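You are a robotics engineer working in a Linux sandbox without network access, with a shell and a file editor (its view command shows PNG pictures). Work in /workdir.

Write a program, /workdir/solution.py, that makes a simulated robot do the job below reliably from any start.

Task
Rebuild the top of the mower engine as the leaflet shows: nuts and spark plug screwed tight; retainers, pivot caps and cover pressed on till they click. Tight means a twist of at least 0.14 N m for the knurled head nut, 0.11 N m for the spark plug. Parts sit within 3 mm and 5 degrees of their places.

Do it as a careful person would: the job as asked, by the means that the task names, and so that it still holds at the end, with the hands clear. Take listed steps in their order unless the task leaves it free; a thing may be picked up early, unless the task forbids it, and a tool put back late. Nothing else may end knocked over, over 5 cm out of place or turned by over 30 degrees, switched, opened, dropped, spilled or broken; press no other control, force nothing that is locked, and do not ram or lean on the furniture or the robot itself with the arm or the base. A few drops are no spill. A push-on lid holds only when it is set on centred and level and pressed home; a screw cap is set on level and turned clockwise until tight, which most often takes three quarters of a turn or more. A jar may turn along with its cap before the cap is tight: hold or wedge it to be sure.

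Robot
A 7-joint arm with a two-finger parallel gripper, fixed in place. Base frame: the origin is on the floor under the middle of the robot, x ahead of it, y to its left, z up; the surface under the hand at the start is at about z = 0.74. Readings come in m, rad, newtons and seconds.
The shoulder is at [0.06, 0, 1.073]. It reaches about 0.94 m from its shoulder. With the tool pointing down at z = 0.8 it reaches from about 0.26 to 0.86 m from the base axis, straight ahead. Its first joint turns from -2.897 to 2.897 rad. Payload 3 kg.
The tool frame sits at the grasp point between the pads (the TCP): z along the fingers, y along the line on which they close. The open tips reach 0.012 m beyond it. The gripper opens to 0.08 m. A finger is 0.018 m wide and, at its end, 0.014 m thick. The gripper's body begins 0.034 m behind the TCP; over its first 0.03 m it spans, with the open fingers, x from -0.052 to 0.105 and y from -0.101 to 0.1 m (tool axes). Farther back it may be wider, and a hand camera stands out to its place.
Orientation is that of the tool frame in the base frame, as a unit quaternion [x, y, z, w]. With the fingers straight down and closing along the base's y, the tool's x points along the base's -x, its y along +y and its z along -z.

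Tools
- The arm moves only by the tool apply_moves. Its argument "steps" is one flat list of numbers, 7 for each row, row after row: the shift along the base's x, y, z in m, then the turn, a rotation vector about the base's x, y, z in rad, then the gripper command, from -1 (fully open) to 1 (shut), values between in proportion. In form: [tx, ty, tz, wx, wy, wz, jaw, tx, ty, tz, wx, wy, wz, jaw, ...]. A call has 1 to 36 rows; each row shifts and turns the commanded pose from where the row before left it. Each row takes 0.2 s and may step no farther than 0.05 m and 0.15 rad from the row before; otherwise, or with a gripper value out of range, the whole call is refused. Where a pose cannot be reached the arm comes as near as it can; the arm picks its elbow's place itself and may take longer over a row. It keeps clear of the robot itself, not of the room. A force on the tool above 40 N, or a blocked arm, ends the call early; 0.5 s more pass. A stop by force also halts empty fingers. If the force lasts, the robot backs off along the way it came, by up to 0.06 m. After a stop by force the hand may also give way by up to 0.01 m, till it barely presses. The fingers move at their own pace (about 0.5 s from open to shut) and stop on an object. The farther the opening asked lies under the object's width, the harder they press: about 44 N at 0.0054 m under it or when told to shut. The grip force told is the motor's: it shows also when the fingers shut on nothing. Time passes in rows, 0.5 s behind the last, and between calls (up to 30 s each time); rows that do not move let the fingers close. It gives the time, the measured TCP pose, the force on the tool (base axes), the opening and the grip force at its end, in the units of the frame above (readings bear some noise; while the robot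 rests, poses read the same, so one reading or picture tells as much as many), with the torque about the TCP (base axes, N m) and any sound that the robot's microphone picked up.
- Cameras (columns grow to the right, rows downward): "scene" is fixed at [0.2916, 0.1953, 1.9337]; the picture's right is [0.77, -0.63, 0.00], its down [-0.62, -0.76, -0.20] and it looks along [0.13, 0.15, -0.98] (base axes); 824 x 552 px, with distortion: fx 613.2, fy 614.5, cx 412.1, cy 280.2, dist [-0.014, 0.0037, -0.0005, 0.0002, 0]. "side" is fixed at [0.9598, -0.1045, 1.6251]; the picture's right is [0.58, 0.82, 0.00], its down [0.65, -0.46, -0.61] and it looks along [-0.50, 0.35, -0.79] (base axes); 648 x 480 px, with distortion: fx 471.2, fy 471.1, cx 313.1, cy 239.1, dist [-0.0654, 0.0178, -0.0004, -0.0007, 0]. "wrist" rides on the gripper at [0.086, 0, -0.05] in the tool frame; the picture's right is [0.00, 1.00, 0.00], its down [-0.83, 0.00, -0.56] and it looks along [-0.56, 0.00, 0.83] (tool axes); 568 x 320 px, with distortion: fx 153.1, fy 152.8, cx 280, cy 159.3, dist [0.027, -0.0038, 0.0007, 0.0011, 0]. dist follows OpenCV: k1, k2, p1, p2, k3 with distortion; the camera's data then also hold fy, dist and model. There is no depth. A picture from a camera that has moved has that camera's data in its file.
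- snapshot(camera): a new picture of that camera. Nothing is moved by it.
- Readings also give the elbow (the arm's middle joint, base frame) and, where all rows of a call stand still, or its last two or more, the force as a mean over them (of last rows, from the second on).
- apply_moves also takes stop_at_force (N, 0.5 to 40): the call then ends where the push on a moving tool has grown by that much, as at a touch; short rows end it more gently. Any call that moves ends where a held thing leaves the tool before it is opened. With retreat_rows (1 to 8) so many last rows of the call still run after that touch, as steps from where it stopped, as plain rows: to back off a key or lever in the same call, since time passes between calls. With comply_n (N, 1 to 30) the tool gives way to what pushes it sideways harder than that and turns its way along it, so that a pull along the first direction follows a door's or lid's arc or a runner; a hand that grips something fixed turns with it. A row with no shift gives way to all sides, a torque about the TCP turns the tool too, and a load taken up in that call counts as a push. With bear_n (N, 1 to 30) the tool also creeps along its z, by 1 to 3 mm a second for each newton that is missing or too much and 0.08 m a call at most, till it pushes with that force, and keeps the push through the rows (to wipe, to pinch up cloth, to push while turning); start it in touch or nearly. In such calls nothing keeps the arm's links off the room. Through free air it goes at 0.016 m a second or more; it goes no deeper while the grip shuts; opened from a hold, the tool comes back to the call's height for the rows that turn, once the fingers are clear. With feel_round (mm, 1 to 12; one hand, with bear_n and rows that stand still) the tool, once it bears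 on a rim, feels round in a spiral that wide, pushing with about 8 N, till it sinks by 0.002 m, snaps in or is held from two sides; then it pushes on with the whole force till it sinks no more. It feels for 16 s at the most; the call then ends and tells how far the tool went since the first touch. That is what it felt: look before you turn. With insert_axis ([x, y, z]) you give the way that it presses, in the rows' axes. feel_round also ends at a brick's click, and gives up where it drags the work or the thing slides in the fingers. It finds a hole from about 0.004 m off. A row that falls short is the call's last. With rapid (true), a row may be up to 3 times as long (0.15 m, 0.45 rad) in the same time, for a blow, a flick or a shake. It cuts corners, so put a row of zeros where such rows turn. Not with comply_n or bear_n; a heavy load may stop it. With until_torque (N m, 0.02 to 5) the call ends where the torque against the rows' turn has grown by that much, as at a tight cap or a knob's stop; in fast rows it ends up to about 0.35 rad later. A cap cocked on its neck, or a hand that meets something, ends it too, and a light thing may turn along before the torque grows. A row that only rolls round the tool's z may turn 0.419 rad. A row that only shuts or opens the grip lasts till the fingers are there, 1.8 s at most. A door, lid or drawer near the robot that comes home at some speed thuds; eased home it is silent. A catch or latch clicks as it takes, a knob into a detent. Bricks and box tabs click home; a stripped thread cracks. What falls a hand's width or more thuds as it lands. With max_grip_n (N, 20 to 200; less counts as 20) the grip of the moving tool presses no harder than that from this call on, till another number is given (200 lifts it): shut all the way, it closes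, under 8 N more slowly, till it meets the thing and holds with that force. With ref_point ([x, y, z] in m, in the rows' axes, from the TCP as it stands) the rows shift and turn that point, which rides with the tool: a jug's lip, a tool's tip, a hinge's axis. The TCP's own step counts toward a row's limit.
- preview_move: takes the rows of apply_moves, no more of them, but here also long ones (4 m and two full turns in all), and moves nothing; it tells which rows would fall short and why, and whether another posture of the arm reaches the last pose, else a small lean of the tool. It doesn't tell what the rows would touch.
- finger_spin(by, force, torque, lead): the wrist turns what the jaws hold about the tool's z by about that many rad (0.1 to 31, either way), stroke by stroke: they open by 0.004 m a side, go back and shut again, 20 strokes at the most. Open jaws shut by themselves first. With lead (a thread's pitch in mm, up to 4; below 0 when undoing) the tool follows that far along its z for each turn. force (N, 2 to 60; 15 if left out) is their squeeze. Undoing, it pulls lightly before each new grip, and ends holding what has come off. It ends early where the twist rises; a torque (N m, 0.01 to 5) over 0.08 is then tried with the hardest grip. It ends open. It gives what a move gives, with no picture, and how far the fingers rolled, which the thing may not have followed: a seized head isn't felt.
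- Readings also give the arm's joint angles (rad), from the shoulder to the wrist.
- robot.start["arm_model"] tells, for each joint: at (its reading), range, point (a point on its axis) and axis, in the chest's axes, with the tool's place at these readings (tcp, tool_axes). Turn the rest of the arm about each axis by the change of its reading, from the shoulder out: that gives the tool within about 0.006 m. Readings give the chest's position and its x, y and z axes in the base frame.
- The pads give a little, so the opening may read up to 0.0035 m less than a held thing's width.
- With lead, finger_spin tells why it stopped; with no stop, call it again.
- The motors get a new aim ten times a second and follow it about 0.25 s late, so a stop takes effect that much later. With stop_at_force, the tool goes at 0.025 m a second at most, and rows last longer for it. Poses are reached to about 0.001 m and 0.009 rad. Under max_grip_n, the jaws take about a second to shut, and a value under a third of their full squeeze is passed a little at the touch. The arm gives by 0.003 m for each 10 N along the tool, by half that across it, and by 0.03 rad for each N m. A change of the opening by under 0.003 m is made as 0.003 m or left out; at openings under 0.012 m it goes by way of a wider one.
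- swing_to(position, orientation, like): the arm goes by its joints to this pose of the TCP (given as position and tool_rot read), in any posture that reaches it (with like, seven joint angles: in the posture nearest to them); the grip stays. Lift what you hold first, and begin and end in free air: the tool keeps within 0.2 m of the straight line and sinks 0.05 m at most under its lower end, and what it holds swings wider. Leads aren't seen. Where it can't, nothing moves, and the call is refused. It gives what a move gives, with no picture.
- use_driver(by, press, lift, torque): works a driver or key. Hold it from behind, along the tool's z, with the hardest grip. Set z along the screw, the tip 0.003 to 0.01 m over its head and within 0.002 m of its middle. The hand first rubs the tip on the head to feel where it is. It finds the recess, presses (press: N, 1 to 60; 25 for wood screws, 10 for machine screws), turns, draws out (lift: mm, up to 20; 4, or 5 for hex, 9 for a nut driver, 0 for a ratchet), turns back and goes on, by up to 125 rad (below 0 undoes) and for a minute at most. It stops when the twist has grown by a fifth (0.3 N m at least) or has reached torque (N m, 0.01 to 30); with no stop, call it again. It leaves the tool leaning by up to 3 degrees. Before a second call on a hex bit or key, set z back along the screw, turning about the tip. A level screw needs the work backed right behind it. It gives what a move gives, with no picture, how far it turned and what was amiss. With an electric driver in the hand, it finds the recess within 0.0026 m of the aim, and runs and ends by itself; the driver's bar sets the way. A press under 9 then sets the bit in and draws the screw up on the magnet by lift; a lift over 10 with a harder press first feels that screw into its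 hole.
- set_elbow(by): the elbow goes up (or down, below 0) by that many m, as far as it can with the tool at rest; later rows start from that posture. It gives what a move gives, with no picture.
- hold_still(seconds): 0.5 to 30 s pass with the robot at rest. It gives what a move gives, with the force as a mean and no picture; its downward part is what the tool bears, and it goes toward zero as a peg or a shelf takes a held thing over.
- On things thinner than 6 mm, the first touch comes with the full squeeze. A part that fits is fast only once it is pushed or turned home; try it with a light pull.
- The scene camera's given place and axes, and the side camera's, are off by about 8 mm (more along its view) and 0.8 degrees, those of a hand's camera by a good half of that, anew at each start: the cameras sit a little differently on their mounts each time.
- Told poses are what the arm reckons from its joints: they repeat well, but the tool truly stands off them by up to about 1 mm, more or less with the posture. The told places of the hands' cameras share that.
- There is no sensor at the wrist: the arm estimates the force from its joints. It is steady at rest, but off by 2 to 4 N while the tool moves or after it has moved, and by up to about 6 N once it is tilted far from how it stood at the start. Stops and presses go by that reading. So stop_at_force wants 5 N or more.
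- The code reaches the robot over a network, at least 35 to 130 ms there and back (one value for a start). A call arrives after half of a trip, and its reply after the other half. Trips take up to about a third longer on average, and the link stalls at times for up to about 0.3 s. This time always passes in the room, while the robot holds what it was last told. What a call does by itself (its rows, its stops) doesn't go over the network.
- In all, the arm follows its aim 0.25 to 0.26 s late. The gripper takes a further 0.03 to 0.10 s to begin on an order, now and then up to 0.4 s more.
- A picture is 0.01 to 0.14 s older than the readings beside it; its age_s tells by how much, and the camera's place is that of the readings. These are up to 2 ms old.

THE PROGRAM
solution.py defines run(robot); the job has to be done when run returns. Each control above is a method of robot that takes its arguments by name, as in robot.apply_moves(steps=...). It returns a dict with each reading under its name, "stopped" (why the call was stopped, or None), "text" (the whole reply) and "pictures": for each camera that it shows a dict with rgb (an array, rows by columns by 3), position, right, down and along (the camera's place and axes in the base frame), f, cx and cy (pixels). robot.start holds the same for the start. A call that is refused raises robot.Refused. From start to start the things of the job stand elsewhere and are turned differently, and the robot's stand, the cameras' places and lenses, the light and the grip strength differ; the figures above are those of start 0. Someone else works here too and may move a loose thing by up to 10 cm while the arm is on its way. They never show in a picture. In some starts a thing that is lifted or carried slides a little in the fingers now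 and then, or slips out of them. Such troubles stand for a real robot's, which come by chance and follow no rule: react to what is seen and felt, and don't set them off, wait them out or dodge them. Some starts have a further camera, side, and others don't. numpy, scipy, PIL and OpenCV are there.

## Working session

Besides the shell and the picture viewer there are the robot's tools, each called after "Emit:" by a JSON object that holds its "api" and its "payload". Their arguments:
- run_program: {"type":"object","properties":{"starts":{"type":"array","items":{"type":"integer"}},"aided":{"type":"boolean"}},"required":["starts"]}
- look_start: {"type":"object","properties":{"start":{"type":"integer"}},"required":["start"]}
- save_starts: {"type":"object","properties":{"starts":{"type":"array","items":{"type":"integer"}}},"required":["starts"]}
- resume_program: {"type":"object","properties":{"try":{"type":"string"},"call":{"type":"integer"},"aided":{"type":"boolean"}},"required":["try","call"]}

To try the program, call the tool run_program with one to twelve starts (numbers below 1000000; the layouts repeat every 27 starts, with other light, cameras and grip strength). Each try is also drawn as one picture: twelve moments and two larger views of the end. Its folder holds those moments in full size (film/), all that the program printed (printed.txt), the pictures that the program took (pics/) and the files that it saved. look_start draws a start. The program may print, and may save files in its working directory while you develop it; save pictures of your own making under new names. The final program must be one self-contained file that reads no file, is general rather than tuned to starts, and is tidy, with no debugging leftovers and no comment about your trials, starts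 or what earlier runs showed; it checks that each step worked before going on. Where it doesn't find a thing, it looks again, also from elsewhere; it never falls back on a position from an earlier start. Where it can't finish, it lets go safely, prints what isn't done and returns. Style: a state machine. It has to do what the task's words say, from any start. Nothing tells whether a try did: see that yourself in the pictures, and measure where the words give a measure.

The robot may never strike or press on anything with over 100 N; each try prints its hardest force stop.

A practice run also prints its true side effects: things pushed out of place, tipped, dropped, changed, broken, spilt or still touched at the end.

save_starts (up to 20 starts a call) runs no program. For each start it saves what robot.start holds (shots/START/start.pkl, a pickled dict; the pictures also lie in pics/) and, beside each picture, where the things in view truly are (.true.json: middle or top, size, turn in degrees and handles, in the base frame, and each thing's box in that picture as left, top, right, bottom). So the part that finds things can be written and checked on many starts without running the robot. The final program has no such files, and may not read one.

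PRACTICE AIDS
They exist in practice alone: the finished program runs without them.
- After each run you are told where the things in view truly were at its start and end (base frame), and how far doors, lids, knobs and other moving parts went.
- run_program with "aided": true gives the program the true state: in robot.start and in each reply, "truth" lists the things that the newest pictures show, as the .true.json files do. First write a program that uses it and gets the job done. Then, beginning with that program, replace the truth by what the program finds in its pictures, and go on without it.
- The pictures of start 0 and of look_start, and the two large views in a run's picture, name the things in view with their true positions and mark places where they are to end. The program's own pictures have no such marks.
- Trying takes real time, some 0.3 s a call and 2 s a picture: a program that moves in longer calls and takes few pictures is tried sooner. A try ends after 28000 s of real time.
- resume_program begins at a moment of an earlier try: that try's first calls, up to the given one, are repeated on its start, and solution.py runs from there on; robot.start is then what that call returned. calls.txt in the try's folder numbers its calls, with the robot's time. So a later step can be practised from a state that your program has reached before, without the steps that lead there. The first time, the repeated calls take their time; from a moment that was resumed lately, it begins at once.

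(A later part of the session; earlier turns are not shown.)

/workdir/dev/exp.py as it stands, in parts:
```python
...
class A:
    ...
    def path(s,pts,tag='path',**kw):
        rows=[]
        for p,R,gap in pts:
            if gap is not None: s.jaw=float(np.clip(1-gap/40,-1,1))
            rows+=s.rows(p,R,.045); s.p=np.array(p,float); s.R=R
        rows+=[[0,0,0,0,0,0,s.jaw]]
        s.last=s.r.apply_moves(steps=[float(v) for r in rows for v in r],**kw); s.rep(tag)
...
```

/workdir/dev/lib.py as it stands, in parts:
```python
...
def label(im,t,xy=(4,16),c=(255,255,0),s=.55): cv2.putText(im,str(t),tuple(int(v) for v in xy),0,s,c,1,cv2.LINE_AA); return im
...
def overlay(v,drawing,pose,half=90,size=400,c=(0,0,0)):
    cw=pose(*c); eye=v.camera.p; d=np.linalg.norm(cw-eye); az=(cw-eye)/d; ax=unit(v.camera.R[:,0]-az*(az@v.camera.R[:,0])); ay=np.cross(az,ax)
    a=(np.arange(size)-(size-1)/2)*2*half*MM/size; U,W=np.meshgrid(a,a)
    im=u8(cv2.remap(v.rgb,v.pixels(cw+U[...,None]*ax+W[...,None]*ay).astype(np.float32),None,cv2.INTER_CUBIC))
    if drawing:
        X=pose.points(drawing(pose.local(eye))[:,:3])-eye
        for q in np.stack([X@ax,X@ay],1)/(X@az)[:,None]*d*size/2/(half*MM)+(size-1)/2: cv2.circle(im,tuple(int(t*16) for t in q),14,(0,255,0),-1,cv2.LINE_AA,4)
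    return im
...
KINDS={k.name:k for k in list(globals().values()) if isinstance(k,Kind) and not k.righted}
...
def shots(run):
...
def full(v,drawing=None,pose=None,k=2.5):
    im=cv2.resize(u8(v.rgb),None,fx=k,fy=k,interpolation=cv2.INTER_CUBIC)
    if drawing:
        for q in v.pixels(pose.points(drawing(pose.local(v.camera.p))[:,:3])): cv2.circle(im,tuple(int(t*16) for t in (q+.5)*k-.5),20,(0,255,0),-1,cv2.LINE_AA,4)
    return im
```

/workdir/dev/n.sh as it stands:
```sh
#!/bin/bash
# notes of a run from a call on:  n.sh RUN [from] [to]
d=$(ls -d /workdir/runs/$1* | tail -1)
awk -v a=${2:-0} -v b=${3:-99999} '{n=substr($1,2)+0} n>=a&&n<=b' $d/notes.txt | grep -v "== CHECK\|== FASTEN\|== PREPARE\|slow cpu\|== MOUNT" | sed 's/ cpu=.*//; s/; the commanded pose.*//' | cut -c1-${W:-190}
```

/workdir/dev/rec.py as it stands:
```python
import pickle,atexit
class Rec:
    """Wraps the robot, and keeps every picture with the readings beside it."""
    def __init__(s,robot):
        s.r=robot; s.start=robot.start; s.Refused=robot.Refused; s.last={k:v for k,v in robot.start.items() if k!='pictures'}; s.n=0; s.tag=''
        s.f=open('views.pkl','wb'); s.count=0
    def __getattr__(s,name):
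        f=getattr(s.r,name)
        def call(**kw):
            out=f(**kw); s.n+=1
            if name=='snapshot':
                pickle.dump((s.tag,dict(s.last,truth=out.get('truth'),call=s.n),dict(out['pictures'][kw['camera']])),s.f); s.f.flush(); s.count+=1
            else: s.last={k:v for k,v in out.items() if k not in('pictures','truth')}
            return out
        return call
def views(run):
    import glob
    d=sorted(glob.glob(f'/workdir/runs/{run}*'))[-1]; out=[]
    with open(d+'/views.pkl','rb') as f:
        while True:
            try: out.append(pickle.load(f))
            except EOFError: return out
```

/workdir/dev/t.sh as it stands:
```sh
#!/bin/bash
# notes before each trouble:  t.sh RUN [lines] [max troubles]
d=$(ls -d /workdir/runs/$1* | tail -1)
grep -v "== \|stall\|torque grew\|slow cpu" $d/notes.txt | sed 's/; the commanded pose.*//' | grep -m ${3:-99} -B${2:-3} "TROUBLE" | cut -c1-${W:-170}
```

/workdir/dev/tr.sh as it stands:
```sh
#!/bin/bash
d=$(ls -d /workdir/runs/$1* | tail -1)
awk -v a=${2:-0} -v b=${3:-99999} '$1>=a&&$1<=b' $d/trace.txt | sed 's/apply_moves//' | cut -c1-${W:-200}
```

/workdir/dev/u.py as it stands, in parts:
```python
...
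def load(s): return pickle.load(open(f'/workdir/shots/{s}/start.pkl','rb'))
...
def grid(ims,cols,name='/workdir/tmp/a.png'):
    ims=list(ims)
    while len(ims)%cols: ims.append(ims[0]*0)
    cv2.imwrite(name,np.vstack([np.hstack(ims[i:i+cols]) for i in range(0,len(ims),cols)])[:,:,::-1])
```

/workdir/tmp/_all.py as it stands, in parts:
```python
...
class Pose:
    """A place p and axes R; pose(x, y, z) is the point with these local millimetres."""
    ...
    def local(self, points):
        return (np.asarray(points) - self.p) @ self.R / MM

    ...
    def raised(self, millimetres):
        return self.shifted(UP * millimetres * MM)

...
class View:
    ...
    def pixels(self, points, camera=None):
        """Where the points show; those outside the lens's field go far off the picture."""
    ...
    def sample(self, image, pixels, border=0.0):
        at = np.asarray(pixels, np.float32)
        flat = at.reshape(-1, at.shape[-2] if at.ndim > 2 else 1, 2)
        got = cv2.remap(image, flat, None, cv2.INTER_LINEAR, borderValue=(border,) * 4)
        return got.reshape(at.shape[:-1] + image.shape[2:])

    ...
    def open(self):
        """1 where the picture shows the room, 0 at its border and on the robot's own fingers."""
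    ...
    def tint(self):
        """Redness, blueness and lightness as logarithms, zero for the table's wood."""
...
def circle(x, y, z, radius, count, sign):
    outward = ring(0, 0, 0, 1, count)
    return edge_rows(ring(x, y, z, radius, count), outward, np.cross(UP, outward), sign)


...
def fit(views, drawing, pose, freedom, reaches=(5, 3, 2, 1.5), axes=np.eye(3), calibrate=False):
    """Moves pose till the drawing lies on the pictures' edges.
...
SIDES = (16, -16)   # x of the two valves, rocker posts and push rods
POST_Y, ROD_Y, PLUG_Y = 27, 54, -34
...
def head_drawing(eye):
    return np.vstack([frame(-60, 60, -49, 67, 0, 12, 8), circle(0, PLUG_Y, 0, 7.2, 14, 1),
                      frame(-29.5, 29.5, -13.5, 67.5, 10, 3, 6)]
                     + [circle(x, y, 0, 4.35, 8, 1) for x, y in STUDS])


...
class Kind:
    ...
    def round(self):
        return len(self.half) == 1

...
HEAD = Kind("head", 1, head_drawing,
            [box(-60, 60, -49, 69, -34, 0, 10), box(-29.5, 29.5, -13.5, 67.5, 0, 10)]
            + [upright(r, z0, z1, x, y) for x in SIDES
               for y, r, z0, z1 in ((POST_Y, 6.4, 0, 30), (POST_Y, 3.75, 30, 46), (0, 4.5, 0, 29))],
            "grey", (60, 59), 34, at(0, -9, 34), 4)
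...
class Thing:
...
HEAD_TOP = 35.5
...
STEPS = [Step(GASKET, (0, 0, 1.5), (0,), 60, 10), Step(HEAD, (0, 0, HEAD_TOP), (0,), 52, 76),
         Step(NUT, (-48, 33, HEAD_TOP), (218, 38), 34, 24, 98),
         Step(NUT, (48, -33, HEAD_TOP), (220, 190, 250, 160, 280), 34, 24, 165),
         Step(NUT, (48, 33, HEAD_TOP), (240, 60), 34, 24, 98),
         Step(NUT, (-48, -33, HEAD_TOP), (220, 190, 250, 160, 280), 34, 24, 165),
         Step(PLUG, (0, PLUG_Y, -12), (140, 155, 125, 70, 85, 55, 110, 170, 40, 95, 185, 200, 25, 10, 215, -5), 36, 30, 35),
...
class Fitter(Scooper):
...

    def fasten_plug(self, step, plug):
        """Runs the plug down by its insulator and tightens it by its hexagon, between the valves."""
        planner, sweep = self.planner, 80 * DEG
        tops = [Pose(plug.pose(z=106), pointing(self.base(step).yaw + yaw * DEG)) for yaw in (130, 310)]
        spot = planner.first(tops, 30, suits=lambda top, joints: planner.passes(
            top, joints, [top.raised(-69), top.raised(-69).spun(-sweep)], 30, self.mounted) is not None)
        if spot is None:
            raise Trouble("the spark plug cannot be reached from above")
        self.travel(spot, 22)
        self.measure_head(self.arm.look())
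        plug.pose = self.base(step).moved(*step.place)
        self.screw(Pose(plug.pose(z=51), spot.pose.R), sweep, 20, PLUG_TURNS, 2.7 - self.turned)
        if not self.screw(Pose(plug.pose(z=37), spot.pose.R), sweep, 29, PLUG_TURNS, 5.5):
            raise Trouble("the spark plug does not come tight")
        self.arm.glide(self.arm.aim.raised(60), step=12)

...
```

```bash
cd /workdir; dev/t.sh 055_start15 7 5 | cut -c1-220; dev/t.sh 055_start24 5 3 | cut -c1-220
```

```text
[891 v65 t1554] sight push rod match=0.95 seen=1.00 share=1.00 moved=0.44
[897 v65 t1563] grip push rod gap=4.8 force=41.0 miss=(0.37,0.00,-0.05) cost=0.00
[903 v66 t1573] rod tip match=0.82 shift=(5.5,0.25,-0.03)
[903 v66 t1573] head match=0.42 seen=0.30 at=(0.36,-0.43,35.4) yaw=2.7
[905 v66 t1578] lower above=95.0 off=(-1.86,-0.02) force=(-0.70,1.90,-1.10)
[906 v66 t1580] lower above=94.9 off=(-2.00,-0.03) force=(-0.30,2.1,-0.90)
[907 v66 t1597] feel above=94.9 off=(-2.7,2.3,-94.9) clicked=0
[908 v66 t1599] TROUBLE the push rod does not go into its hole 
[913 v67 t1607] rod tip match=0.91 shift=(3.2,-0.10,-0.07)
[913 v67 t1607] head match=0.48 seen=0.32 at=(-0.09,-0.64,35.3) yaw=2.1
[916 v67 t1614] lower above=94.6 off=(-3.8,-0.06) force=(0.90,0.40,-1.90)
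[917 v67 t1615] lower above=94.6 off=(-4.1,0.14) force=(1.40,0.30,-1.00)
[918 v67 t1632] feel above=94.8 off=(-4.7,3.0,-94.7) clicked=0
[919 v67 t1634] TROUBLE the push rod does not go into its hole 
[922 v68 t1638] rod tip match=0.88 shift=(3.3,-0.13,-0.10)
[922 v68 t1638] head match=0.43 seen=0.29 at=(-0.54,-0.42,35.5) yaw=2.1
[926 v68 t1646] lower above=94.5 off=(-4.5,0.02) force=(0.80,1.60,-2.3)
[927 v68 t1647] lower above=94.5 off=(-4.5,-0.33) force=(1.20,1.30,-2.5)
[928 v68 t1665] feel above=94.6 off=(-3.0,-0.70,-94.6) clicked=0
[929 v68 t1666] TROUBLE the push rod does not go into its hole 
[930 v68 t1669] TROUBLE max() iterable argument is empty Traceback (most recent call last):
--
ValueError: max() iterable argument is empty

[933 v69 t1674] rod tip match=1.00 shift=(0.48,0.91,-0.02)
[933 v69 t1674] head match=0.48 seen=0.28 at=(0.03,-0.54,35.4) yaw=1.99
[935 v69 t1679] lower above=94.6 off=(-4.7,-0.57) force=(0.20,1.80,-1.30)
[936 v69 t1681] lower above=94.6 off=(-4.8,-0.58) force=(0.20,0.20,-1.20)
[937 v69 t1698] feel above=94.6 off=(-1.95,-1.18,-94.6) clicked=0
[938 v69 t1700] TROUBLE the push rod does not go into its hole 
[827 v62 t1416] rod tip match=0.73 shift=(-2.1,1.61,-0.01)
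[827 v62 t1416] head match=0.50 seen=0.33 at=(-0.29,0.22,35.7) yaw=0.35
[829 v62 t1422] lower above=95.4 off=(0.74,-0.43) force=(1.70,-1.40,1.00)
[830 v62 t1423] lower above=95.4 off=(0.88,-0.71) force=(1.90,1.30,0.00)
[831 v62 t1440] feel above=94.9 off=(0.38,1.35,-94.9) clicked=0
[832 v62 t1442] TROUBLE the push rod does not go into its hole 
--
[835 v63 t1446] head match=0.48 seen=0.30 at=(-0.50,0.56,35.2) yaw=0.10
[837 v63 t1450] lower above=103.7 off=(0.67,-1.04) force=(0.90,-0.10,-2.2)
[838 v63 t1452] lower above=95.2 off=(0.52,-0.78) force=(1.10,-1.40,0.50)
[839 v63 t1454] lower above=95.2 off=(-0.11,-0.71) force=(1.80,-1.10,-0.40)
[840 v63 t1471] feel above=94.9 off=(-0.33,2.1,-94.9) clicked=0
[841 v63 t1472] TROUBLE the push rod does not go into its hole 
[844 v64 t1476] rod tip match=0.87 shift=(1.17,-1.87,0.02)
[844 v64 t1476] head match=0.52 seen=0.30 at=(0.10,0.60,35.8) yaw=0.29
[847 v64 t1483] lower above=95.0 off=(0.06,-0.09) force=(1.40,-1.20,2.6)
[848 v64 t1484] lower above=95.0 off=(-0.22,0.05) force=(1.60,0.00,0.90)
[849 v64 t1501] feel above=94.6 off=(-1.43,-0.04,-94.6) clicked=0
[850 v64 t1503] TROUBLE the push rod does not go into its hole 
```

```bash
cd /workdir && cat > tmp/rv.py <<'E'
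import sys; sys.path.insert(0,'/workdir/dev')
from lib import *
ims=[]
for run,idx in (('055_start15',(66,67,68,69)),('055_start24',(62,63,64,65))):
    V=shots(run)
    for i in idx:
        v=V[i]; head=[t for t in v.mounted if t.kind is HEAD][0]; pose=v.hand@v.load.pose
        dr=lambda eye: np.vstack([head_drawing(eye)]+[circle(x,ROD_Y,0,3.5,12,1) for x in SIDES])
        im=overlay(v,dr,head.pose,60,330,(0,40,0)); ims.append(label(im,f'{run} {i}'))
        if len(ims)%2: 
            T=[t for t in v.truth if t['name']=='push rod']; print([(head.pose.local(np.array(t['centre'])).round(1),t['tilt']) for t in T], head.pose.local(pose(z=63)).round(1))
    ims.append(full(v,k=1.16)[:330,:330]); ims.append(full(v,k=1.16)[:330,-330:])
grid(ims,4)
E
python tmp/rv.py; grep -h "\] head match" runs/055_start15/notes.txt | cut -c1-100 | head -12;  grep -h "\] head match" runs/055_start24/notes.txt | cut -c1-100| head -12
```

```text
[(array([ 17.3,  55.6, -32.6]), 0), (array([-16.9,  49.9, 117.4]), 3)] [-15.   54.4 117.7]
[(array([ 17.3,  55.6, -32.6]), 0), (array([-17.5,  53.4, 117.4]), 4)] [-16.2  53.6 117.1]
[(array([ 15.4,  53.7, 117.1]), 1), (array([ 251.7,  133.9, -127.9]), 3)] [ 15.9  53.9 118. ]
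[(array([ 16.8,  49.5, 117.1]), 2), (array([ 251.7,  133.9, -127.9]), 3)] [ 15.6  53.5 117.3]
[123 v27 t235] head match=0.58 seen=1.00 at=(-0.64,0.64,35.4) yaw=0.13
[615 v42 t1082] head match=0.76 seen=0.40 at=(0.91,-0.20,35.7) yaw=-0.18
[628 v43 t1106] head match=0.67 seen=0.26 at=(-1.88,-0.04,35.3) yaw=0.77
[745 v46 t1286] head match=0.56 seen=0.40 at=(-0.13,-0.39,35.2) yaw=1.44
[783 v50 t1369] head match=0.58 seen=0.35 at=(-0.69,-0.44,34.9) yaw=2.1
[803 v53 t1403] head match=0.69 seen=0.28 at=(-0.49,-3.5,36.1) yaw=0.70
[847 v57 t1476] head match=0.52 seen=0.30 at=(-0.04,-2.2,35.9) yaw=2.3
[873 v61 t1520] head match=0.41 seen=0.33 at=(-0.39,-0.84,35.3) yaw=2.0
[903 v66 t1573] head match=0.42 seen=0.30 at=(0.36,-0.43,35.4) yaw=2.7
[913 v67 t1607] head match=0.48 seen=0.32 at=(-0.09,-0.64,35.3) yaw=2.1
[922 v68 t1638] head match=0.43 seen=0.29 at=(-0.54,-0.42,35.5) yaw=2.1
[933 v69 t1674] head match=0.48 seen=0.28 at=(0.03,-0.54,35.4) yaw=1.99
[115 v26 t228] head match=0.60 seen=1.00 at=(-0.14,0.26,35.5) yaw=-0.08
[583 v40 t1013] head match=0.74 seen=0.46 at=(0.13,0.33,35.2) yaw=-0.09
[599 v41 t1050] head match=0.48 seen=0.25 at=(-2.4,0.04,35.4) yaw=0.13
[705 v44 t1203] head match=0.63 seen=0.37 at=(-0.20,-2.3,35.6) yaw=0.12
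[728 v47 t1242] head match=0.58 seen=0.30 at=(0.04,-2.9,36.0) yaw=-0.13
[759 v53 t1302] head match=0.64 seen=0.27 at=(0.01,-3.1,35.8) yaw=-0.04
[802 v58 t1374] head match=0.64 seen=0.27 at=(-1.76,-3.3,36.0) yaw=-0.01
[827 v62 t1416] head match=0.50 seen=0.33 at=(-0.29,0.22,35.7) yaw=0.35
[835 v63 t1446] head match=0.48 seen=0.30 at=(-0.50,0.56,35.2) yaw=0.10
[844 v64 t1476] head match=0.52 seen=0.30 at=(0.10,0.60,35.8) yaw=0.29
[854 v65 t1510] head match=0.56 seen=0.33 at=(0.46,0.74,35.9) yaw=-0.06
[862 v66 t1540] head match=0.59 seen=0.31 at=(-0.01,0.35,35.8) yaw=0.34
```

View /workdir/tmp/a.png

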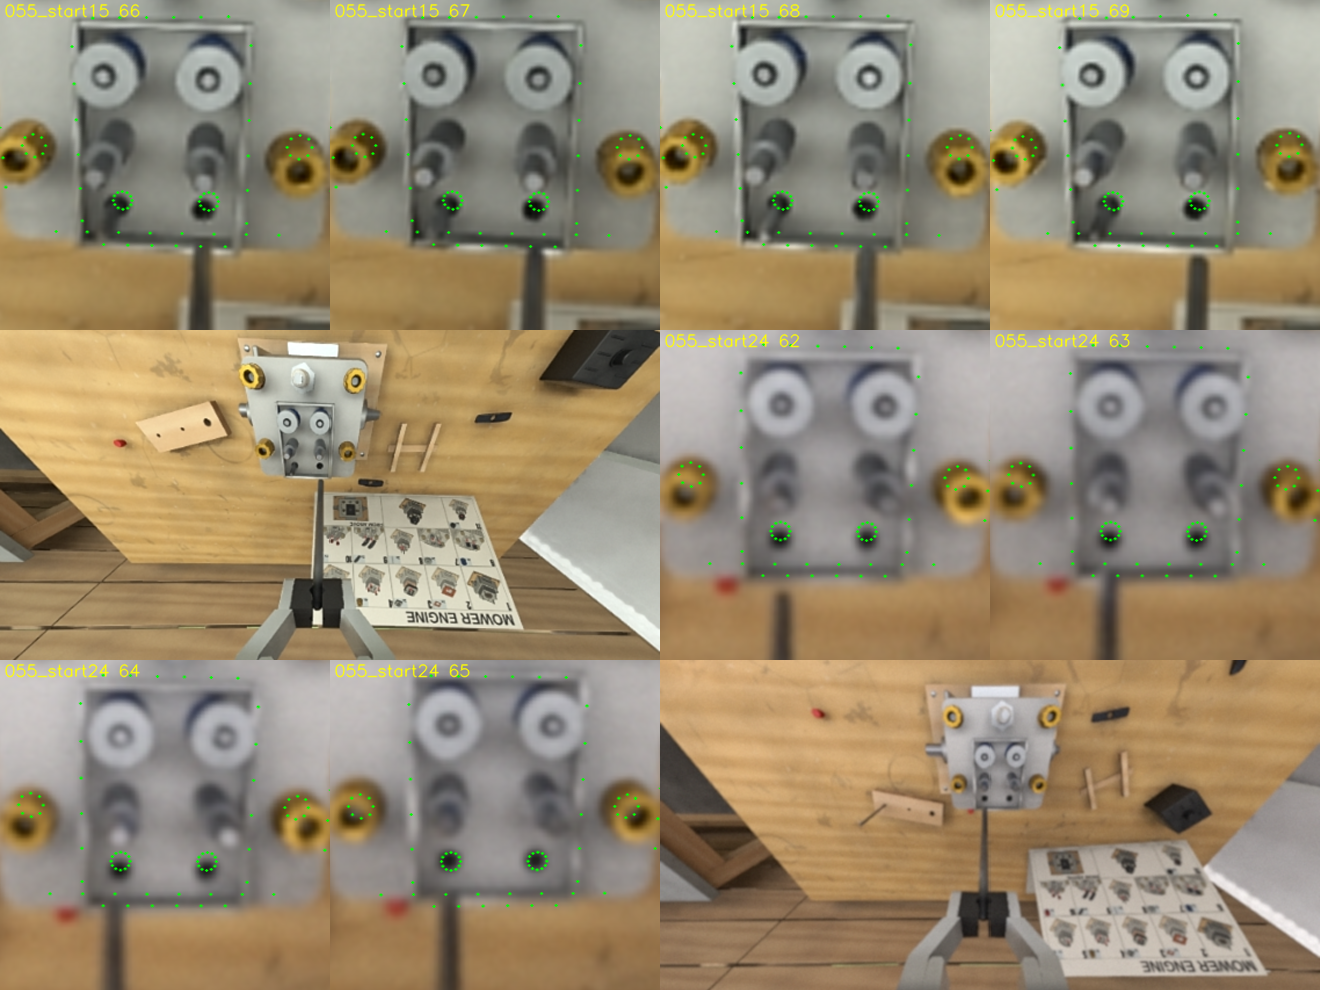

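```bash
cd /workdir && cat > tmp/ex.py <<'E'
import sys; sys.path.insert(0,'/workdir/dev')
from lib import *
import glob
out=[]
for d in sorted(glob.glob('/workdir/runs/05[45]*')):
    run=os.path.basename(d)
    for i,v in enumerate(shots(run)):
        if v.step and any(t.kind is HEAD for t in v.mounted) and any(w in v.tag for w in ('line_up','inspect','fasten_plug')):
            out.append(dict(run=run,i=i,tag=v.tag,rgb=v.rgb.astype(np.uint8),a={k:getattr(v,k) for k in ('focal','centre','lens','mount','gap','widest','height','width','truth','call')},told=(v.told.p,v.told.R),hand=(v.hand.p,v.hand.R),deck=(v.deck.p,v.deck.R),step=STEPS.index(v.step),
              mounted=[(t.kind.name,t.pose.p,t.pose.R) for t in v.mounted],load=v.load and (v.load.kind.name,v.load.pose.p,v.load.pose.R)))
pickle.dump(out,open('/workdir/tmp/lineups.pkl','wb')); print(len(out))
E
python tmp/ex.py; cat > dev/lu.py <<'E'
import sys; sys.path.insert(0,'/workdir/dev')
from lib import *
def mk(e):
    v=object.__new__(View); v.rgb=np.float32(e['rgb']); v.__dict__.update(e['a']); v.told=Pose(*e['told']); v.hand=Pose(*e['hand']); v.cache={}
    v.deck=Pose(*e['deck']); v.step=STEPS[e['step']]; v.k=e['step']; v.run=e['run']; v.i=e['i']; v.tag=e['tag']
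    v.mounted=[Thing(KINDS[n],Pose(a,b)) for n,a,b in e['mounted']]; v.load=e['load'] and Thing(KINDS[e['load'][0]],Pose(*e['load'][1:]))
    return v
LU=pickle.load(open('/workdir/tmp/lineups.pkl','rb'))
E
cat > tmp/lu1.py <<'E'
from lu import *
ims=[]
for run in sys.argv[1:]:
  seen=set()
  for e in LU:
    if e['run']==run and ('line_up' in e['tag'] and e['step'] in (6,7,8,9,10,11,13,14,15,16,17) or e['step']==1) and e['step'] not in seen:
        seen.add(e['step']); v=mk(e); ims.append(label(overlay(v,head_drawing,v.deck.raised(HEAD_TOP),75,330,(0,15,0)),f'{v.i} {v.step.kind.name}'))
grid(ims,4)
E
PYTHONPATH=dev python tmp/lu1.py 055_start24
```

```text
586Traceback (most recent call last):
  File "/workdir/tmp/lu1.py", line 1, in <module>
    from lu import *
  File "/workdir/dev/lu.py", line 2, in <module>
    from lib import *
  File "/workdir/dev/lib.py", line 5, in <module>
    exec(compile(_src,'/workdir/tmp/_all.py','exec'))
    ~~~~^^^^^^^^^^^^^^^^^^^^^^^^^^^^^^^^^^^^^^^^^^^^^
  File "/workdir/tmp/_all.py", line 13, in <module>
    import cv2
ModuleNotFoundError: No module named 'cv2'
```

View /workdir/tmp/a.png

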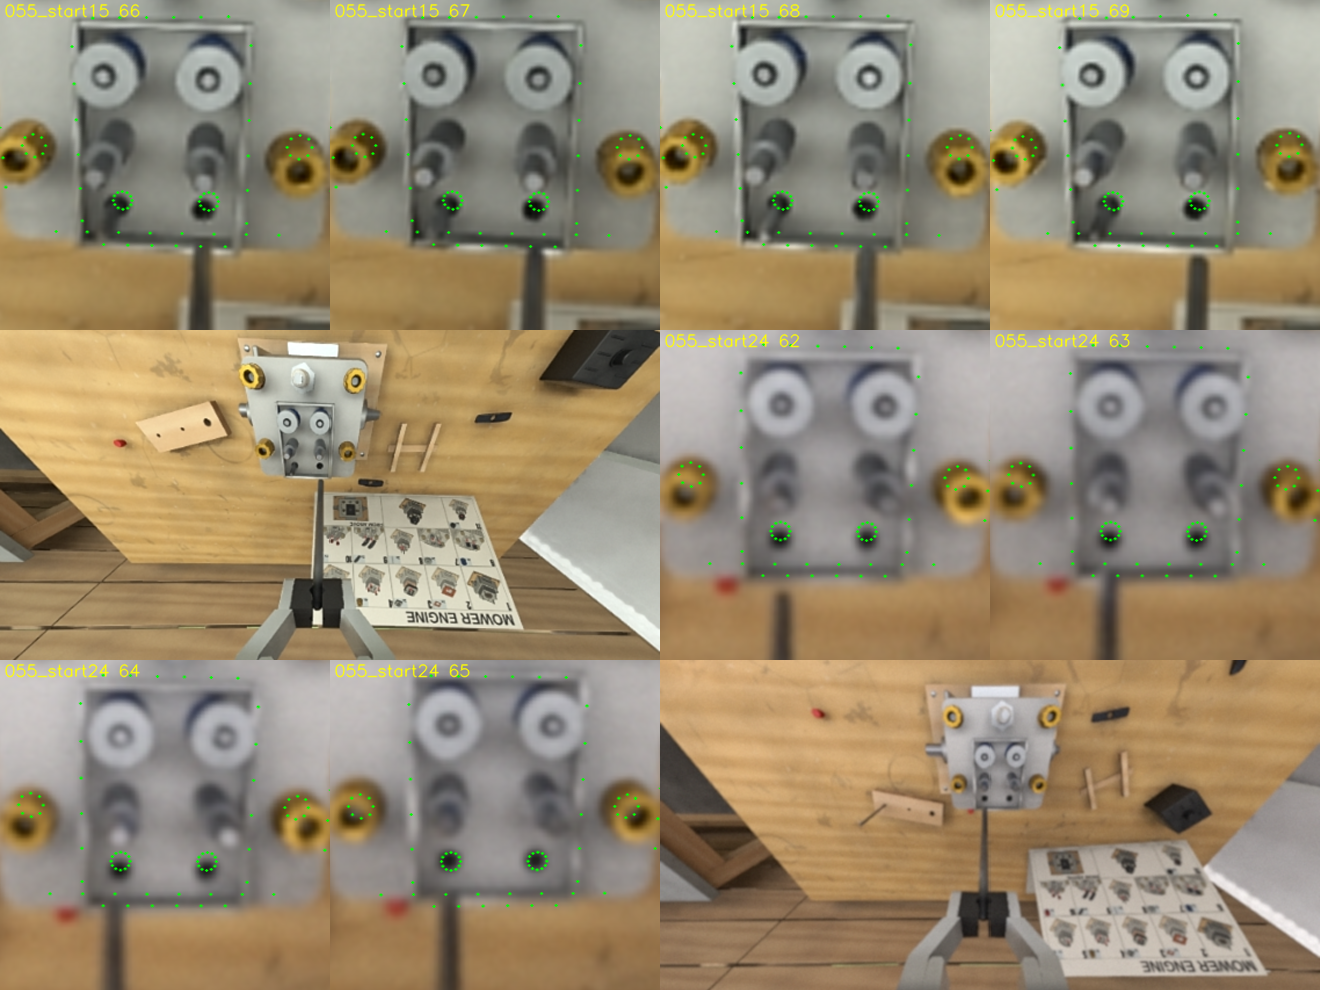

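```bash
cd /workdir && sed -i "1i import sys; sys.path.insert(0,'/workdir/dev')" tmp/lu1.py && python tmp/lu1.py 055_start24
```

```text
(no output)
```

View /workdir/tmp/a.png

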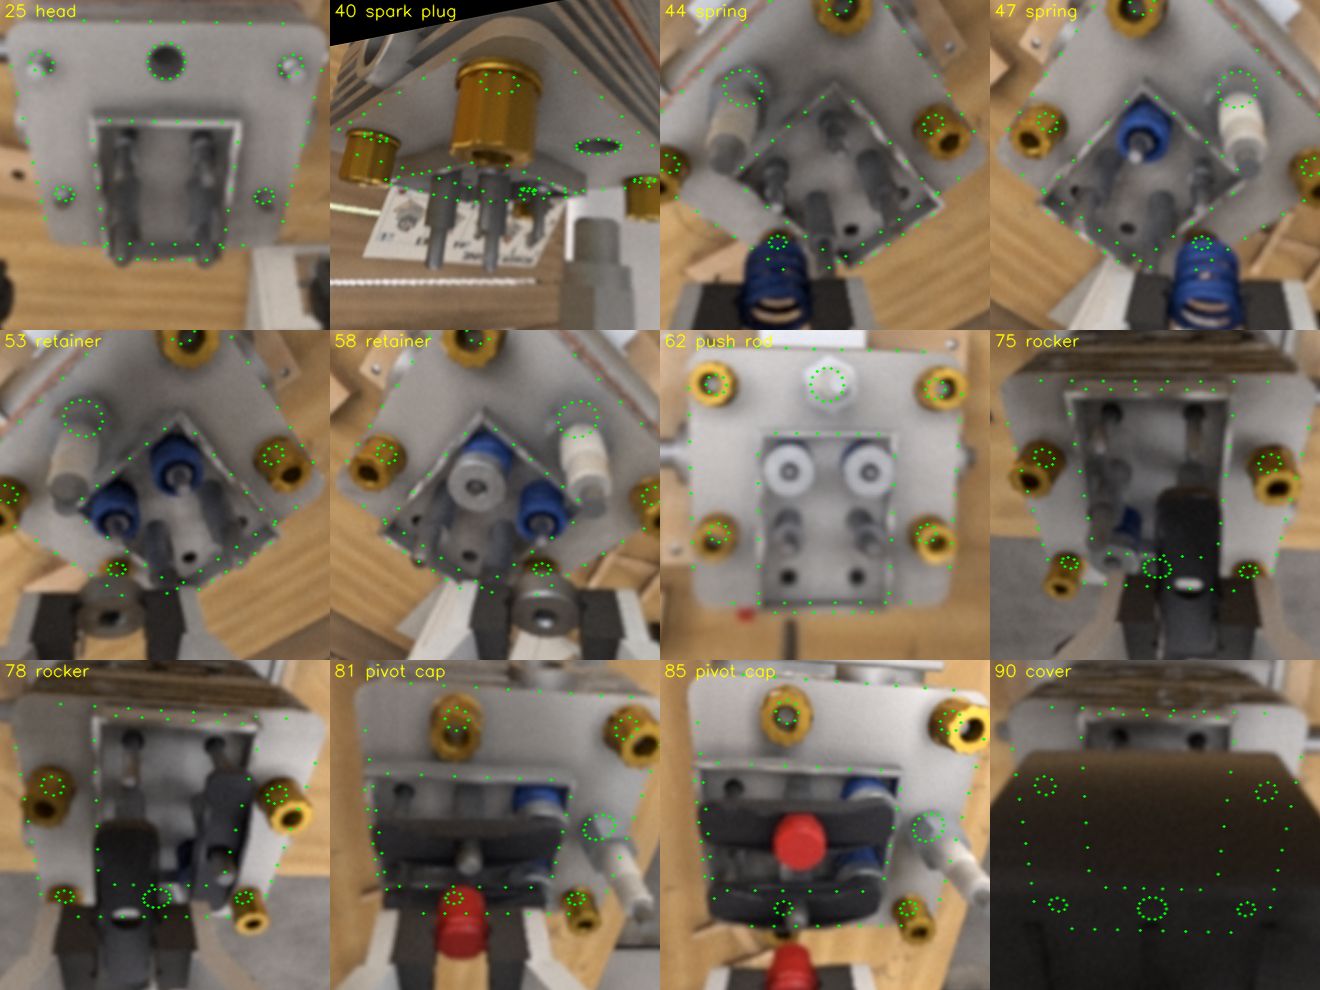

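```bash
cd /workdir && cat > tmp/lu2.py <<'E'
import sys; sys.path.insert(0,'/workdir/dev')
from lu import *
last=None
for e in LU:
    if not ('line_up' in e['tag'] and e['step'] in (7,8,9,10,11,12) or e['step'] in (1,) or 'fasten_plug' in e['tag']): continue
    v=mk(e); H=v.deck.raised(HEAD_TOP); out=[]
    if v.run!=last: print('\n'+v.run,end=' '); last=v.run; seen=set()
    if v.k in seen: continue
    seen.add(v.k)
    for x,y,r in ((16,54,3.5),(-16,54,3.5),(0,-34,7.2)):
        if r>5 and v.k>1: continue
        if x>0 and v.k==12: continue
        f=fit([v],lambda eye: circle(x,y,0,r,16,1),H,(0.002,0.002,0,0,0,0),(2.5,2,1.5))
        a=H.local(f.pose.p); px=v.pixels(f.pose(x,y,0)[None]); dark=v.sample(v.tint[...,2],px)[0]
        if f.match>0.85 and f.seen>.9 and dark<-0.9: out.append('%.1f,%.1f'%(a[0],a[1]))
    if out: print(f'[{v.k}]',' '.join(out),end=' ')
E
python tmp/lu2.py
```

```text
054_start10 [9] -0.0,-0.4 [11] 0.8,-0.1 0.9,-0.5 [12] 0.8,-0.3 
054_start13 [1] 0.4,0.4 [6] 1.2,0.2 [7] 0.8,0.2 [9] 0.5,0.3 [11] 0.8,0.3 0.6,0.5 [12] 0.8,0.1 
054_start14 [1] -0.0,0.3 [7] -0.5,0.3 [9] -0.6,0.1 [10] -0.1,-0.3 [11] -0.2,0.2 -0.2,0.0 [12] -0.0,-0.1 
054_start2 [1] 0.0,0.6 [7] -0.6,0.6 [8] 0.7,1.0 [9] -0.5,0.7 [10] 0.3,0.8 
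054_start3 [1] -0.8,-0.6 [6] -1.0,-0.6 [7] -0.8,-0.8 [9] -1.0,-0.4 [11] -0.4,-0.8 -0.4,-0.8 [12] -0.4,-0.5 
054_start5 [6] -0.1,-0.7 [7] -0.1,-0.2 [8] -0.2,-0.4 [9] -0.4,-0.3 [10] 0.4,-0.6 [11] 0.2,-0.2 0.1,-0.3 [12] 0.3,-0.0 
054_start8 
054_start9 [1] 0.8,0.4 [6] 0.8,0.3 [7] 0.4,0.4 [9] 0.1,0.7 [11] 1.0,0.1 0.9,-0.2 [12] 0.8,0.0 
055_start15 [1] -0.5,0.6 [6] 0.1,0.5 [7] -0.5,0.6 [9] -0.6,0.6 [11] -0.5,0.3 -0.4,0.1 [12] -0.3,0.5 
055_start16 [1] -0.1,0.6 
055_start17 [1] 0.3,0.9 [7] 0.2,0.8 [8] 0.5,0.9 [9] 0.2,0.5 
055_start18 [6] 0.4,0.5 [11] 0.7,0.4 [12] 0.4,0.1 
055_start19 [1] -0.3,0.7 [6] 0.7,0.5 [7] 0.4,0.9 [8] 0.7,0.6 [9] -0.1,0.7 [11] 0.2,0.4 0.1,0.4 [12] 0.3,0.2 
055_start20 [11] 0.2,0.0 0.2,-0.1 [12] 0.2,-0.1 
055_start22 [1] -0.0,1.0 [6] -0.0,0.7 [7] -0.6,0.7 [8] 0.4,0.5 [9] -0.4,0.8 [10] 0.3,0.3 [11] -0.6,0.6 -0.6,0.5 [12] -0.3,0.5 
055_start23 [1] 0.8,-0.5 
055_start24 [1] 0.1,0.8 [7] -0.1,0.4 [8] 0.4,0.4 [9] 0.1,0.5 [10] 0.2,0.2 [11] 0.1,0.2 0.1,0.1 [12] 0.3,0.3 
055_start25 
055_start4 [1] -0.5,0.5 [6] -0.3,0.2 [11] 0.2,0.1 
```

```bash
cd /workdir && dev/t.sh 055_start16 9 4 | cut -c1-200; grep -n "40 N\|force" runs/055_start16/notes.txt | grep '!!' | cut -c1-250; echo; dev/t.sh 055_start22 6 7 | cut -c1-260
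```

```text
[99 v20 t188] held tcp=(-59.0,11.7,-0.75)
[105 v22 t198] held gasket aimed=0.93 match=0.87 at=(-0.13,0.86,-0.05) turn=0.30 steep=0.93
[115 v23 t218] inspect gasket 90 0 match=0.71 seen=0.94 at=(-0.38,-0.89,0.00) turn=0.16 share=0.68
[115 v23 t218] relocate pivot cap at=(-13.5,152.1,-160.0)
[119 v24 t231] search pivot cap moved=0.00
[119 v24 t231] bred pivot cap spare=5.0 q4=1.13 swivel=0.45 n=232
[123 v25 t243] sight pivot cap match=1.00 seen=1.00 share=0.90 moved=0.89
[129 v25 t252] !! {'stopped': 'stopped in row 1: the force on the tool passed its limit at 40 N (the readings are from after the stop)
[129 v25 t252] grip pivot cap gap=18.2 force=3.4 miss=(-0.04,0.00,0.09) cost=10.3
[129 v25 t252] TROUBLE the fingers did not close on the pivot cap as they should 
--
[774 v47 t1371] head match=0.55 seen=0.37 at=(-0.30,-1.12,35.3) yaw=1.01
[776 v47 t1377] lower above=-0.10 off=(-0.69,0.51) force=(0.00,2.9,-0.60)
[779 v48 t1381] inspect spring None 0 match=0.72 seen=1.00 at=(-0.31,-0.26,0.00) turn=0.00 share=0.79
[783 v49 t1387] sight spring match=1.00 seen=1.00 share=0.99 moved=2.8
[787 v49 t1394] grip spring gap=19.4 force=35.8 miss=(0.26,-0.00,-0.30) cost=0.00
[792 v50 t1404] load spring held=0.93 match=0.78 seen=0.69 slide=5.8
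[792 v50 t1404] head match=0.55 seen=0.30 at=(-0.59,-3.1,36.4) yaw=1.51
[794 v50 t1408] lower above=19.8 off=(-0.23,-0.42) force=(0.30,2.2,0.70)
[795 v50 t1410] lower above=19.8 off=(-0.03,-0.61) force=(0.70,4.0,0.50)
[795 v50 t1410] TROUBLE the spring does not go over the valve 
[798 v51 t1414] load spring held=0.86 match=0.56 seen=0.69 slide=5.8
[798 v51 t1414] head match=0.62 seen=0.31 at=(-0.02,-4.0,36.3) yaw=1.25
[800 v51 t1419] lower above=19.8 off=(-0.73,-0.62) force=(0.20,3.1,-0.10)
[801 v51 t1420] lower above=19.8 off=(-0.63,-0.62) force=(1.30,2.7,-1.10)
[801 v51 t1420] TROUBLE the spring does not go over the valve 
[804 v52 t1425] load spring held=0.77 match=0.56 seen=0.69 slide=8.8
[804 v52 t1425] head match=0.52 seen=0.30 at=(-0.25,-4.7,36.2) yaw=-0.15
[807 v52 t1431] lower above=19.8 off=(-0.79,-0.78) force=(0.20,2.7,0.30)
[808 v52 t1432] lower above=19.8 off=(-0.69,-0.78) force=(1.20,3.2,0.80)
[808 v52 t1432] TROUBLE the spring does not go over the valve 
35:[129 v25 t252] !! {'stopped': 'stopped in row 1: the force on the tool passed its limit at 40 N (the readings are from after the stop); the commanded pose is now the measured one', 'stopped in row 1': 'the force on the tool passed its limit at 40 

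[143 v26 t276] inspect head 90 0 match=0.55 seen=1.00 at=(-0.26,0.92,0.00) turn=-0.12 share=0.69
[147 v27 t285] inspect head 270 0 match=0.71 seen=1.00 at=(-0.09,0.66,0.00) turn=-0.15 share=0.65
[147 v27 t285] head match=0.71 seen=1.00 at=(-0.09,0.67,35.7) yaw=0.16
[151 v28 t296] sight nut match=0.92 seen=1.00 share=0.87 moved=1.72
[158 v28 t306] grip nut gap=16.7 force=35.3 miss=(-0.30,-0.00,0.20) cost=0.00
[161 v28 t312] !! {'stopped': 'the held thing left the tool
[161 v28 t312] TROUBLE a swing was stopped 
--
[542 v40 t934] relocate nut at=(32.2,-169.6,-160.0)
[546 v41 t946] sight nut match=0.69 seen=1.00 share=0.96 moved=1.71
[552 v41 t955] grip nut gap=16.8 force=34.8 miss=(-0.57,-0.00,0.18) cost=15.0
[564 v42 t979] sight nut match=0.85 seen=1.00 share=0.88 moved=2.2
[568 v42 t986] grip nut gap=16.2 force=35.1 miss=(0.07,-0.00,-0.20) cost=0.00
[569 v42 t987] !! {'stopped': 'stopped in row 6: the held thing left the tool
[569 v42 t987] TROUBLE the arm was stopped on its way 
--
[600 v49 t1041] form nut tilt=0.00 match=0.82 seen=1.00
[600 v49 t1041] form nut tilt=94.0 match=0.50 seen=1.00
[600 v49 t1041] form nut tilt=180.0 match=0.54 seen=1.00
[604 v50 t1053] sight nut match=0.87 seen=1.00 share=0.88 moved=0.43
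[610 v50 t1062] grip nut gap=16.2 force=34.7 miss=(0.09,0.00,0.00) cost=0.00
[611 v50 t1063] !! {'stopped': 'stopped in row 5: the held thing left the tool
[611 v50 t1063] TROUBLE the arm was stopped on its way 
--
[897 v66 t1547] sight spring match=0.92 seen=1.00 share=0.88 moved=1.05
[903 v66 t1556] grip spring gap=18.4 force=34.9 miss=(-0.09,0.00,0.20) cost=0.00
[908 v67 t1567] load spring held=0.42 match=0.47 seen=0.65 slide=6.8
[908 v67 t1567] head match=0.44 seen=0.35 at=(-0.15,0.19,35.3) yaw=1.70
[912 v67 t1574] lower above=19.2 off=(0.27,0.25) force=(0.40,-0.90,1.00)
[913 v67 t1575] lower above=19.0 off=(0.67,0.05) force=(0.30,-0.90,-0.70)
[913 v67 t1575] TROUBLE the spring does not go over the valve 
--
[1031 v83 t1775] head match=0.55 seen=0.32 at=(-0.53,0.63,35.4) yaw=0.22
[1034 v83 t1789] lower above=-0.23 off=(-0.22,0.13) force=(0.40,-1.40,1.00)
[1037 v84 t1792] inspect push rod None 0 match=0.60 seen=1.00 at=(1.28,1.89,0.00) turn=-3.4 share=0.00
[1041 v85 t1800] sight rocker match=0.88 seen=1.00 share=0.81 moved=0.64
[1047 v85 t1808] grip rocker gap=15.3 force=35.5 miss=(0.30,-0.00,0.00) cost=0.00
[1049 v85 t1813] !! {'stopped': 'stopped in row 10: the held thing left the tool
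[1049 v85 t1813] TROUBLE the arm was stopped on its way 
--
[1133 v99 t1973] relocate pivot cap at=(58.6,-111.2,-160.0)
[1137 v100 t1981] sight pivot cap match=0.83 seen=1.00 share=0.99 moved=2.2
[1144 v100 t1991] grip pivot cap gap=13.8 force=35.0 miss=(-0.12,0.00,0.48) cost=20.0
[1155 v101 t2015] sight pivot cap match=1.00 seen=1.00 share=0.99 moved=1.04
[1161 v101 t2024] grip pivot cap gap=13.6 force=34.7 miss=(0.05,-0.00,-0.40) cost=0.00
[1163 v101 t2027] !! {'stopped': 'stopped in row 6: the held thing left the tool
[1163 v101 t2027] TROUBLE the arm was stopped on its way 
```

```bash
cd /workdir && dev/tr.sh 055_start16 122 134 | cut -c1-200; dev/n.sh 055_start16 129 160 | cut -c1-150 | head; grep -n "passed its limit" runs/055_start22/notes.txt | cut -c1-150
```

```text
122  n11  t242.8 p[0.4981, 0.5709, 0.806] F[1.7, 1.3, -1.0] T[-0.05, 0.18, 0.16] g0.0232 0.0 q[0.857, 1.035, 0.024, 1.105, 0.166, 1.241, -2.684] 
124  n3  t244.4 p[0.4924, 0.5692, 0.7868] F[1.4, 1.0, -0.4] T[-0.14, 0.21, 0.01] g0.0232 0.1 q[0.862, 1.042, 0.026, 1.148, 0.164, 1.185, -2.677] 
125  n10 {'stop_at_force': 8} t247.0 p[0.4844, 0.5677, 0.7586] F[1.7, 1.0, -1.2] T[0.0, 0.3, 0.0] g0.0232 0.0 q[0.864, 1.07, 0.035, 1.173, 0.162, 1.129, -2.677] 
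126  n3  t248.3 p[0.4844, 0.5677, 0.7587] F[1.7, 1.0, -1.2] T[0.01, 0.3, -0.01] g0.0232 0.1 q[0.864, 1.07, 0.035, 1.173, 0.162, 1.129, -2.677] 
127  n3  t249.5 p[0.4844, 0.5677, 0.7587] F[1.6, 1.0, -1.3] T[0.01, 0.29, 0.0] g0.0232 0.0 q[0.864, 1.07, 0.035, 1.173, 0.162, 1.129, -2.677] 
128  n3  t250.8 p[0.484, 0.5674, 0.7581] F[2.0, 2.0, -1.8] T[-0.22, 0.26, 0.17] g0.0232 0.0 q[0.864, 1.07, 0.035, 1.176, 0.161, 1.127, -2.677] 
129  n1  t251.8 p[0.4844, 0.5676, 0.761] F[1.8, 1.0, 0.4] T[-0.21, 0.26, -0.07] g0.0182 3.4 q[0.864, 1.065, 0.037, 1.176, 0.161, 1.131, -2.676] {'stopped': 'stopped in row 1: the force on the tool pas
130  n1  t252.8 p[0.4841, 0.5684, 0.7591] F[2.3, -0.1, -1.2] T[-0.01, 0.31, -0.01] g0.0264 0.1 q[0.864, 1.072, 0.037, 1.169, 0.161, 1.134, -2.674] 
131  n12 {'stop_at_force': 20} t255.9 p[0.4963, 0.5716, 0.8003] F[0.7, 1.2, -1.9] T[-0.14, 0.15, 0.09] g0.0264 0.1 q[0.85, 1.035, 0.042, 1.122, 0.147, 1.218, -2.667] 
132  n11  t260.6 p[0.4845, 0.5567, 1.0747] F[0.4, 0.6, -0.8] T[-0.14, 0.06, 0.0] g0.0264 0.1 q[0.826, 0.714, 0.072, 0.981, 0.131, 1.676, -2.592] 
133 swing_to n0  t266.1 p[0.1463, 0.5363, 1.1126] F[1.2, 1.0, -0.3] T[0.0, 0.27, 0.18] g0.0264 0.0 q[1.33, -0.04, 0.079, 2.007, 0.005, 1.176, 0.883] 
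134  n11  t268.9 p[0.1465, 0.535, 0.8376] F[0.5, 1.3, -0.6] T[-0.14, 0.28, 0.05] g0.0744 0.2 q[1.361, 0.372, 0.047, 2.253, -0.038, 0.513, 0.906] 
[129 v25 t252] !! {'stopped': 'stopped in row 1: the force on the tool passed its limit at 40 N (the readings are from after the stop)
[129 v25 t252] grip pivot cap gap=18.2 force=3.4 miss=(-0.04,0.00,0.09) cost=10.3
[129 v25 t252] TROUBLE the fingers did not close on the pivot cap as they should 
[129 v25 t252] == RECOVER head
[131 v25 t256] == FETCH head
[135 v26 t269] sight head match=0.77 seen=1.00 share=0.81 moved=1.32
[139 v26 t276] grip head gap=59.9 force=36.0 miss=(0.15,-0.00,-0.10) cost=0.00
[144 v27 t285] load head held=0.69 match=0.70 seen=0.73 slide=-0.23
[148 v27 t294] lower above=0.00 off=(-0.49,-0.12) force=(0.10,0.70,-6.4)
[152 v28 t299] inspect head 90 0 match=0.64 seen=1.00 at=(-0.33,0.49,0.00) turn=0.14 share=0.83
169:[638 v55 t1118] !! {'stopped': 'stopped in row 9: the force on the tool passed its limit at 40 N (the readings are from after the stop); the comma
```

```bash
cd /workdir && cat > tmp/v.py <<'E'
import sys; sys.path.insert(0,'/workdir/dev')
from lib import *
# usage: v.py run:idx ...
ims=[]; cache={}
for a in sys.argv[1:]:
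    run,idx=a.split(':')
    V=cache.setdefault(run,None) or shots(run); cache[run]=V
    for i in idx.split(','):
        v=V[int(i)]; ims.append(label(full(v,k=1.16),f'{run} v{i} c{v.call} {v.tag[:40]}',s=.45))
grid(ims,2)
E
python tmp/v.py 055_start16:24,25; dev/n.sh 055_start22 612 645 | cut -c1-170; dev/tr.sh 055_start22 632 641 | cut -c1-190
```

```text
[615 v51 t1071] search nut moved=2.5
[621 v53 t1082] form nut tilt=0.00 match=0.88 seen=1.00
[621 v53 t1082] form nut tilt=94.0 match=0.51 seen=1.00
[621 v53 t1082] form nut tilt=180.0 match=0.53 seen=1.00
[621 v53 t1082] == FETCH nut
[625 v54 t1094] sight nut match=0.95 seen=1.00 share=0.88 moved=0.21
[631 v54 t1102] grip nut gap=16.0 force=35.2 miss=(0.18,0.00,-0.10) cost=0.00
[636 v55 t1115] load nut held=0.91 match=0.18 seen=0.58 slide=1.65
[638 v55 t1118] !! {'stopped': 'stopped in row 9: the force on the tool passed its limit at 40 N (the readings are from after the stop)
[638 v55 t1118] lower above=8.9 off=(0.48,0.98) force=(0.60,1.00,-0.30)
[639 v55 t1119] lower above=7.8 off=(0.16,0.81) force=(1.10,0.30,-0.20)
[642 v55 t1128] pull risen=0.00 force=(0.83,-2.8,-7.5)
632  n6  t1104.1 p[-0.0121, 0.612, 0.8077] F[-0.5, 0.1, -1.8] T[-0.11, -0.01, 0.13] g0.016 34.9 q[1.635, 0.6, 0.052, 1.946, -0.052, 0.604, 1.723] 
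633  n11  t1106.9 p[-0.012, 0.6124, 1.0819] F[0.2, -0.8, -1.1] T[0.05, 0.02, 0.04] g0.016 35.4 q[1.59, 0.206, 0.106, 1.772, -0.021, 1.173, 1.702] 
634 swing_to n0  t1112.5 p[0.251, 0.4612, 1.0819] F[-1.0, 1.1, -2.2] T[-0.09, -0.08, 0.06] g0.016 35.1 q[1.208, -0.152, -0.028, 2.217, -0.007, 1.077, -1.862] 
635  n7  t1114.6 p[0.2514, 0.4624, 0.9875] F[0.0, -1.1, 0.2] T[0.13, -0.06, 0.03] g0.016 35.3 q[1.194, -0.031, -0.014, 2.34, -0.003, 0.833, -1.873] 
637  n3  t1115.9 p[0.2514, 0.4624, 0.9875] F[0.0, -1.2, 0.2] T[0.15, -0.06, 0.02] g0.016 34.7 q[1.194, -0.031, -0.014, 2.34, -0.003, 0.833, -1.873] 
638  n15 {'stop_at_force': 5} t1118.2 p[0.2516, 0.4609, 0.9623] F[0.6, 1.0, -0.3] T[-0.08, 0.02, 0.1] g0.0162 34.9 q[1.187, 0.014, -0.01, 2.354, 0.002, 0.787, -1.885] {'stopped': 'stopped in
639  n9 {'stop_at_force': 5} t1119.4 p[0.2513, 0.4611, 0.9612] F[1.1, 0.3, -0.2] T[-0.04, 0.07, 0.09] g0.0162 35.1 q[1.187, 0.01, -0.01, 2.365, 0.003, 0.768, -1.878] {'stopped': "stopped in 
640  n27  t1125.4 p[0.2517, 0.4611, 0.9606] F[-0.3, -4.4, 2.1] T[-0.08, -0.15, 0.1] g0.0162 35.4 q[1.129, 0.014, 0.047, 2.361, 0.0, 0.77, 1.009] 
641  n3  t1126.6 p[0.2517, 0.4611, 0.9606] F[0.0, -3.8, 0.0] T[-0.03, -0.15, 0.11] g0.0162 34.7 q[1.129, 0.014, 0.047, 2.363, 0.002, 0.77, 1.007] 
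```

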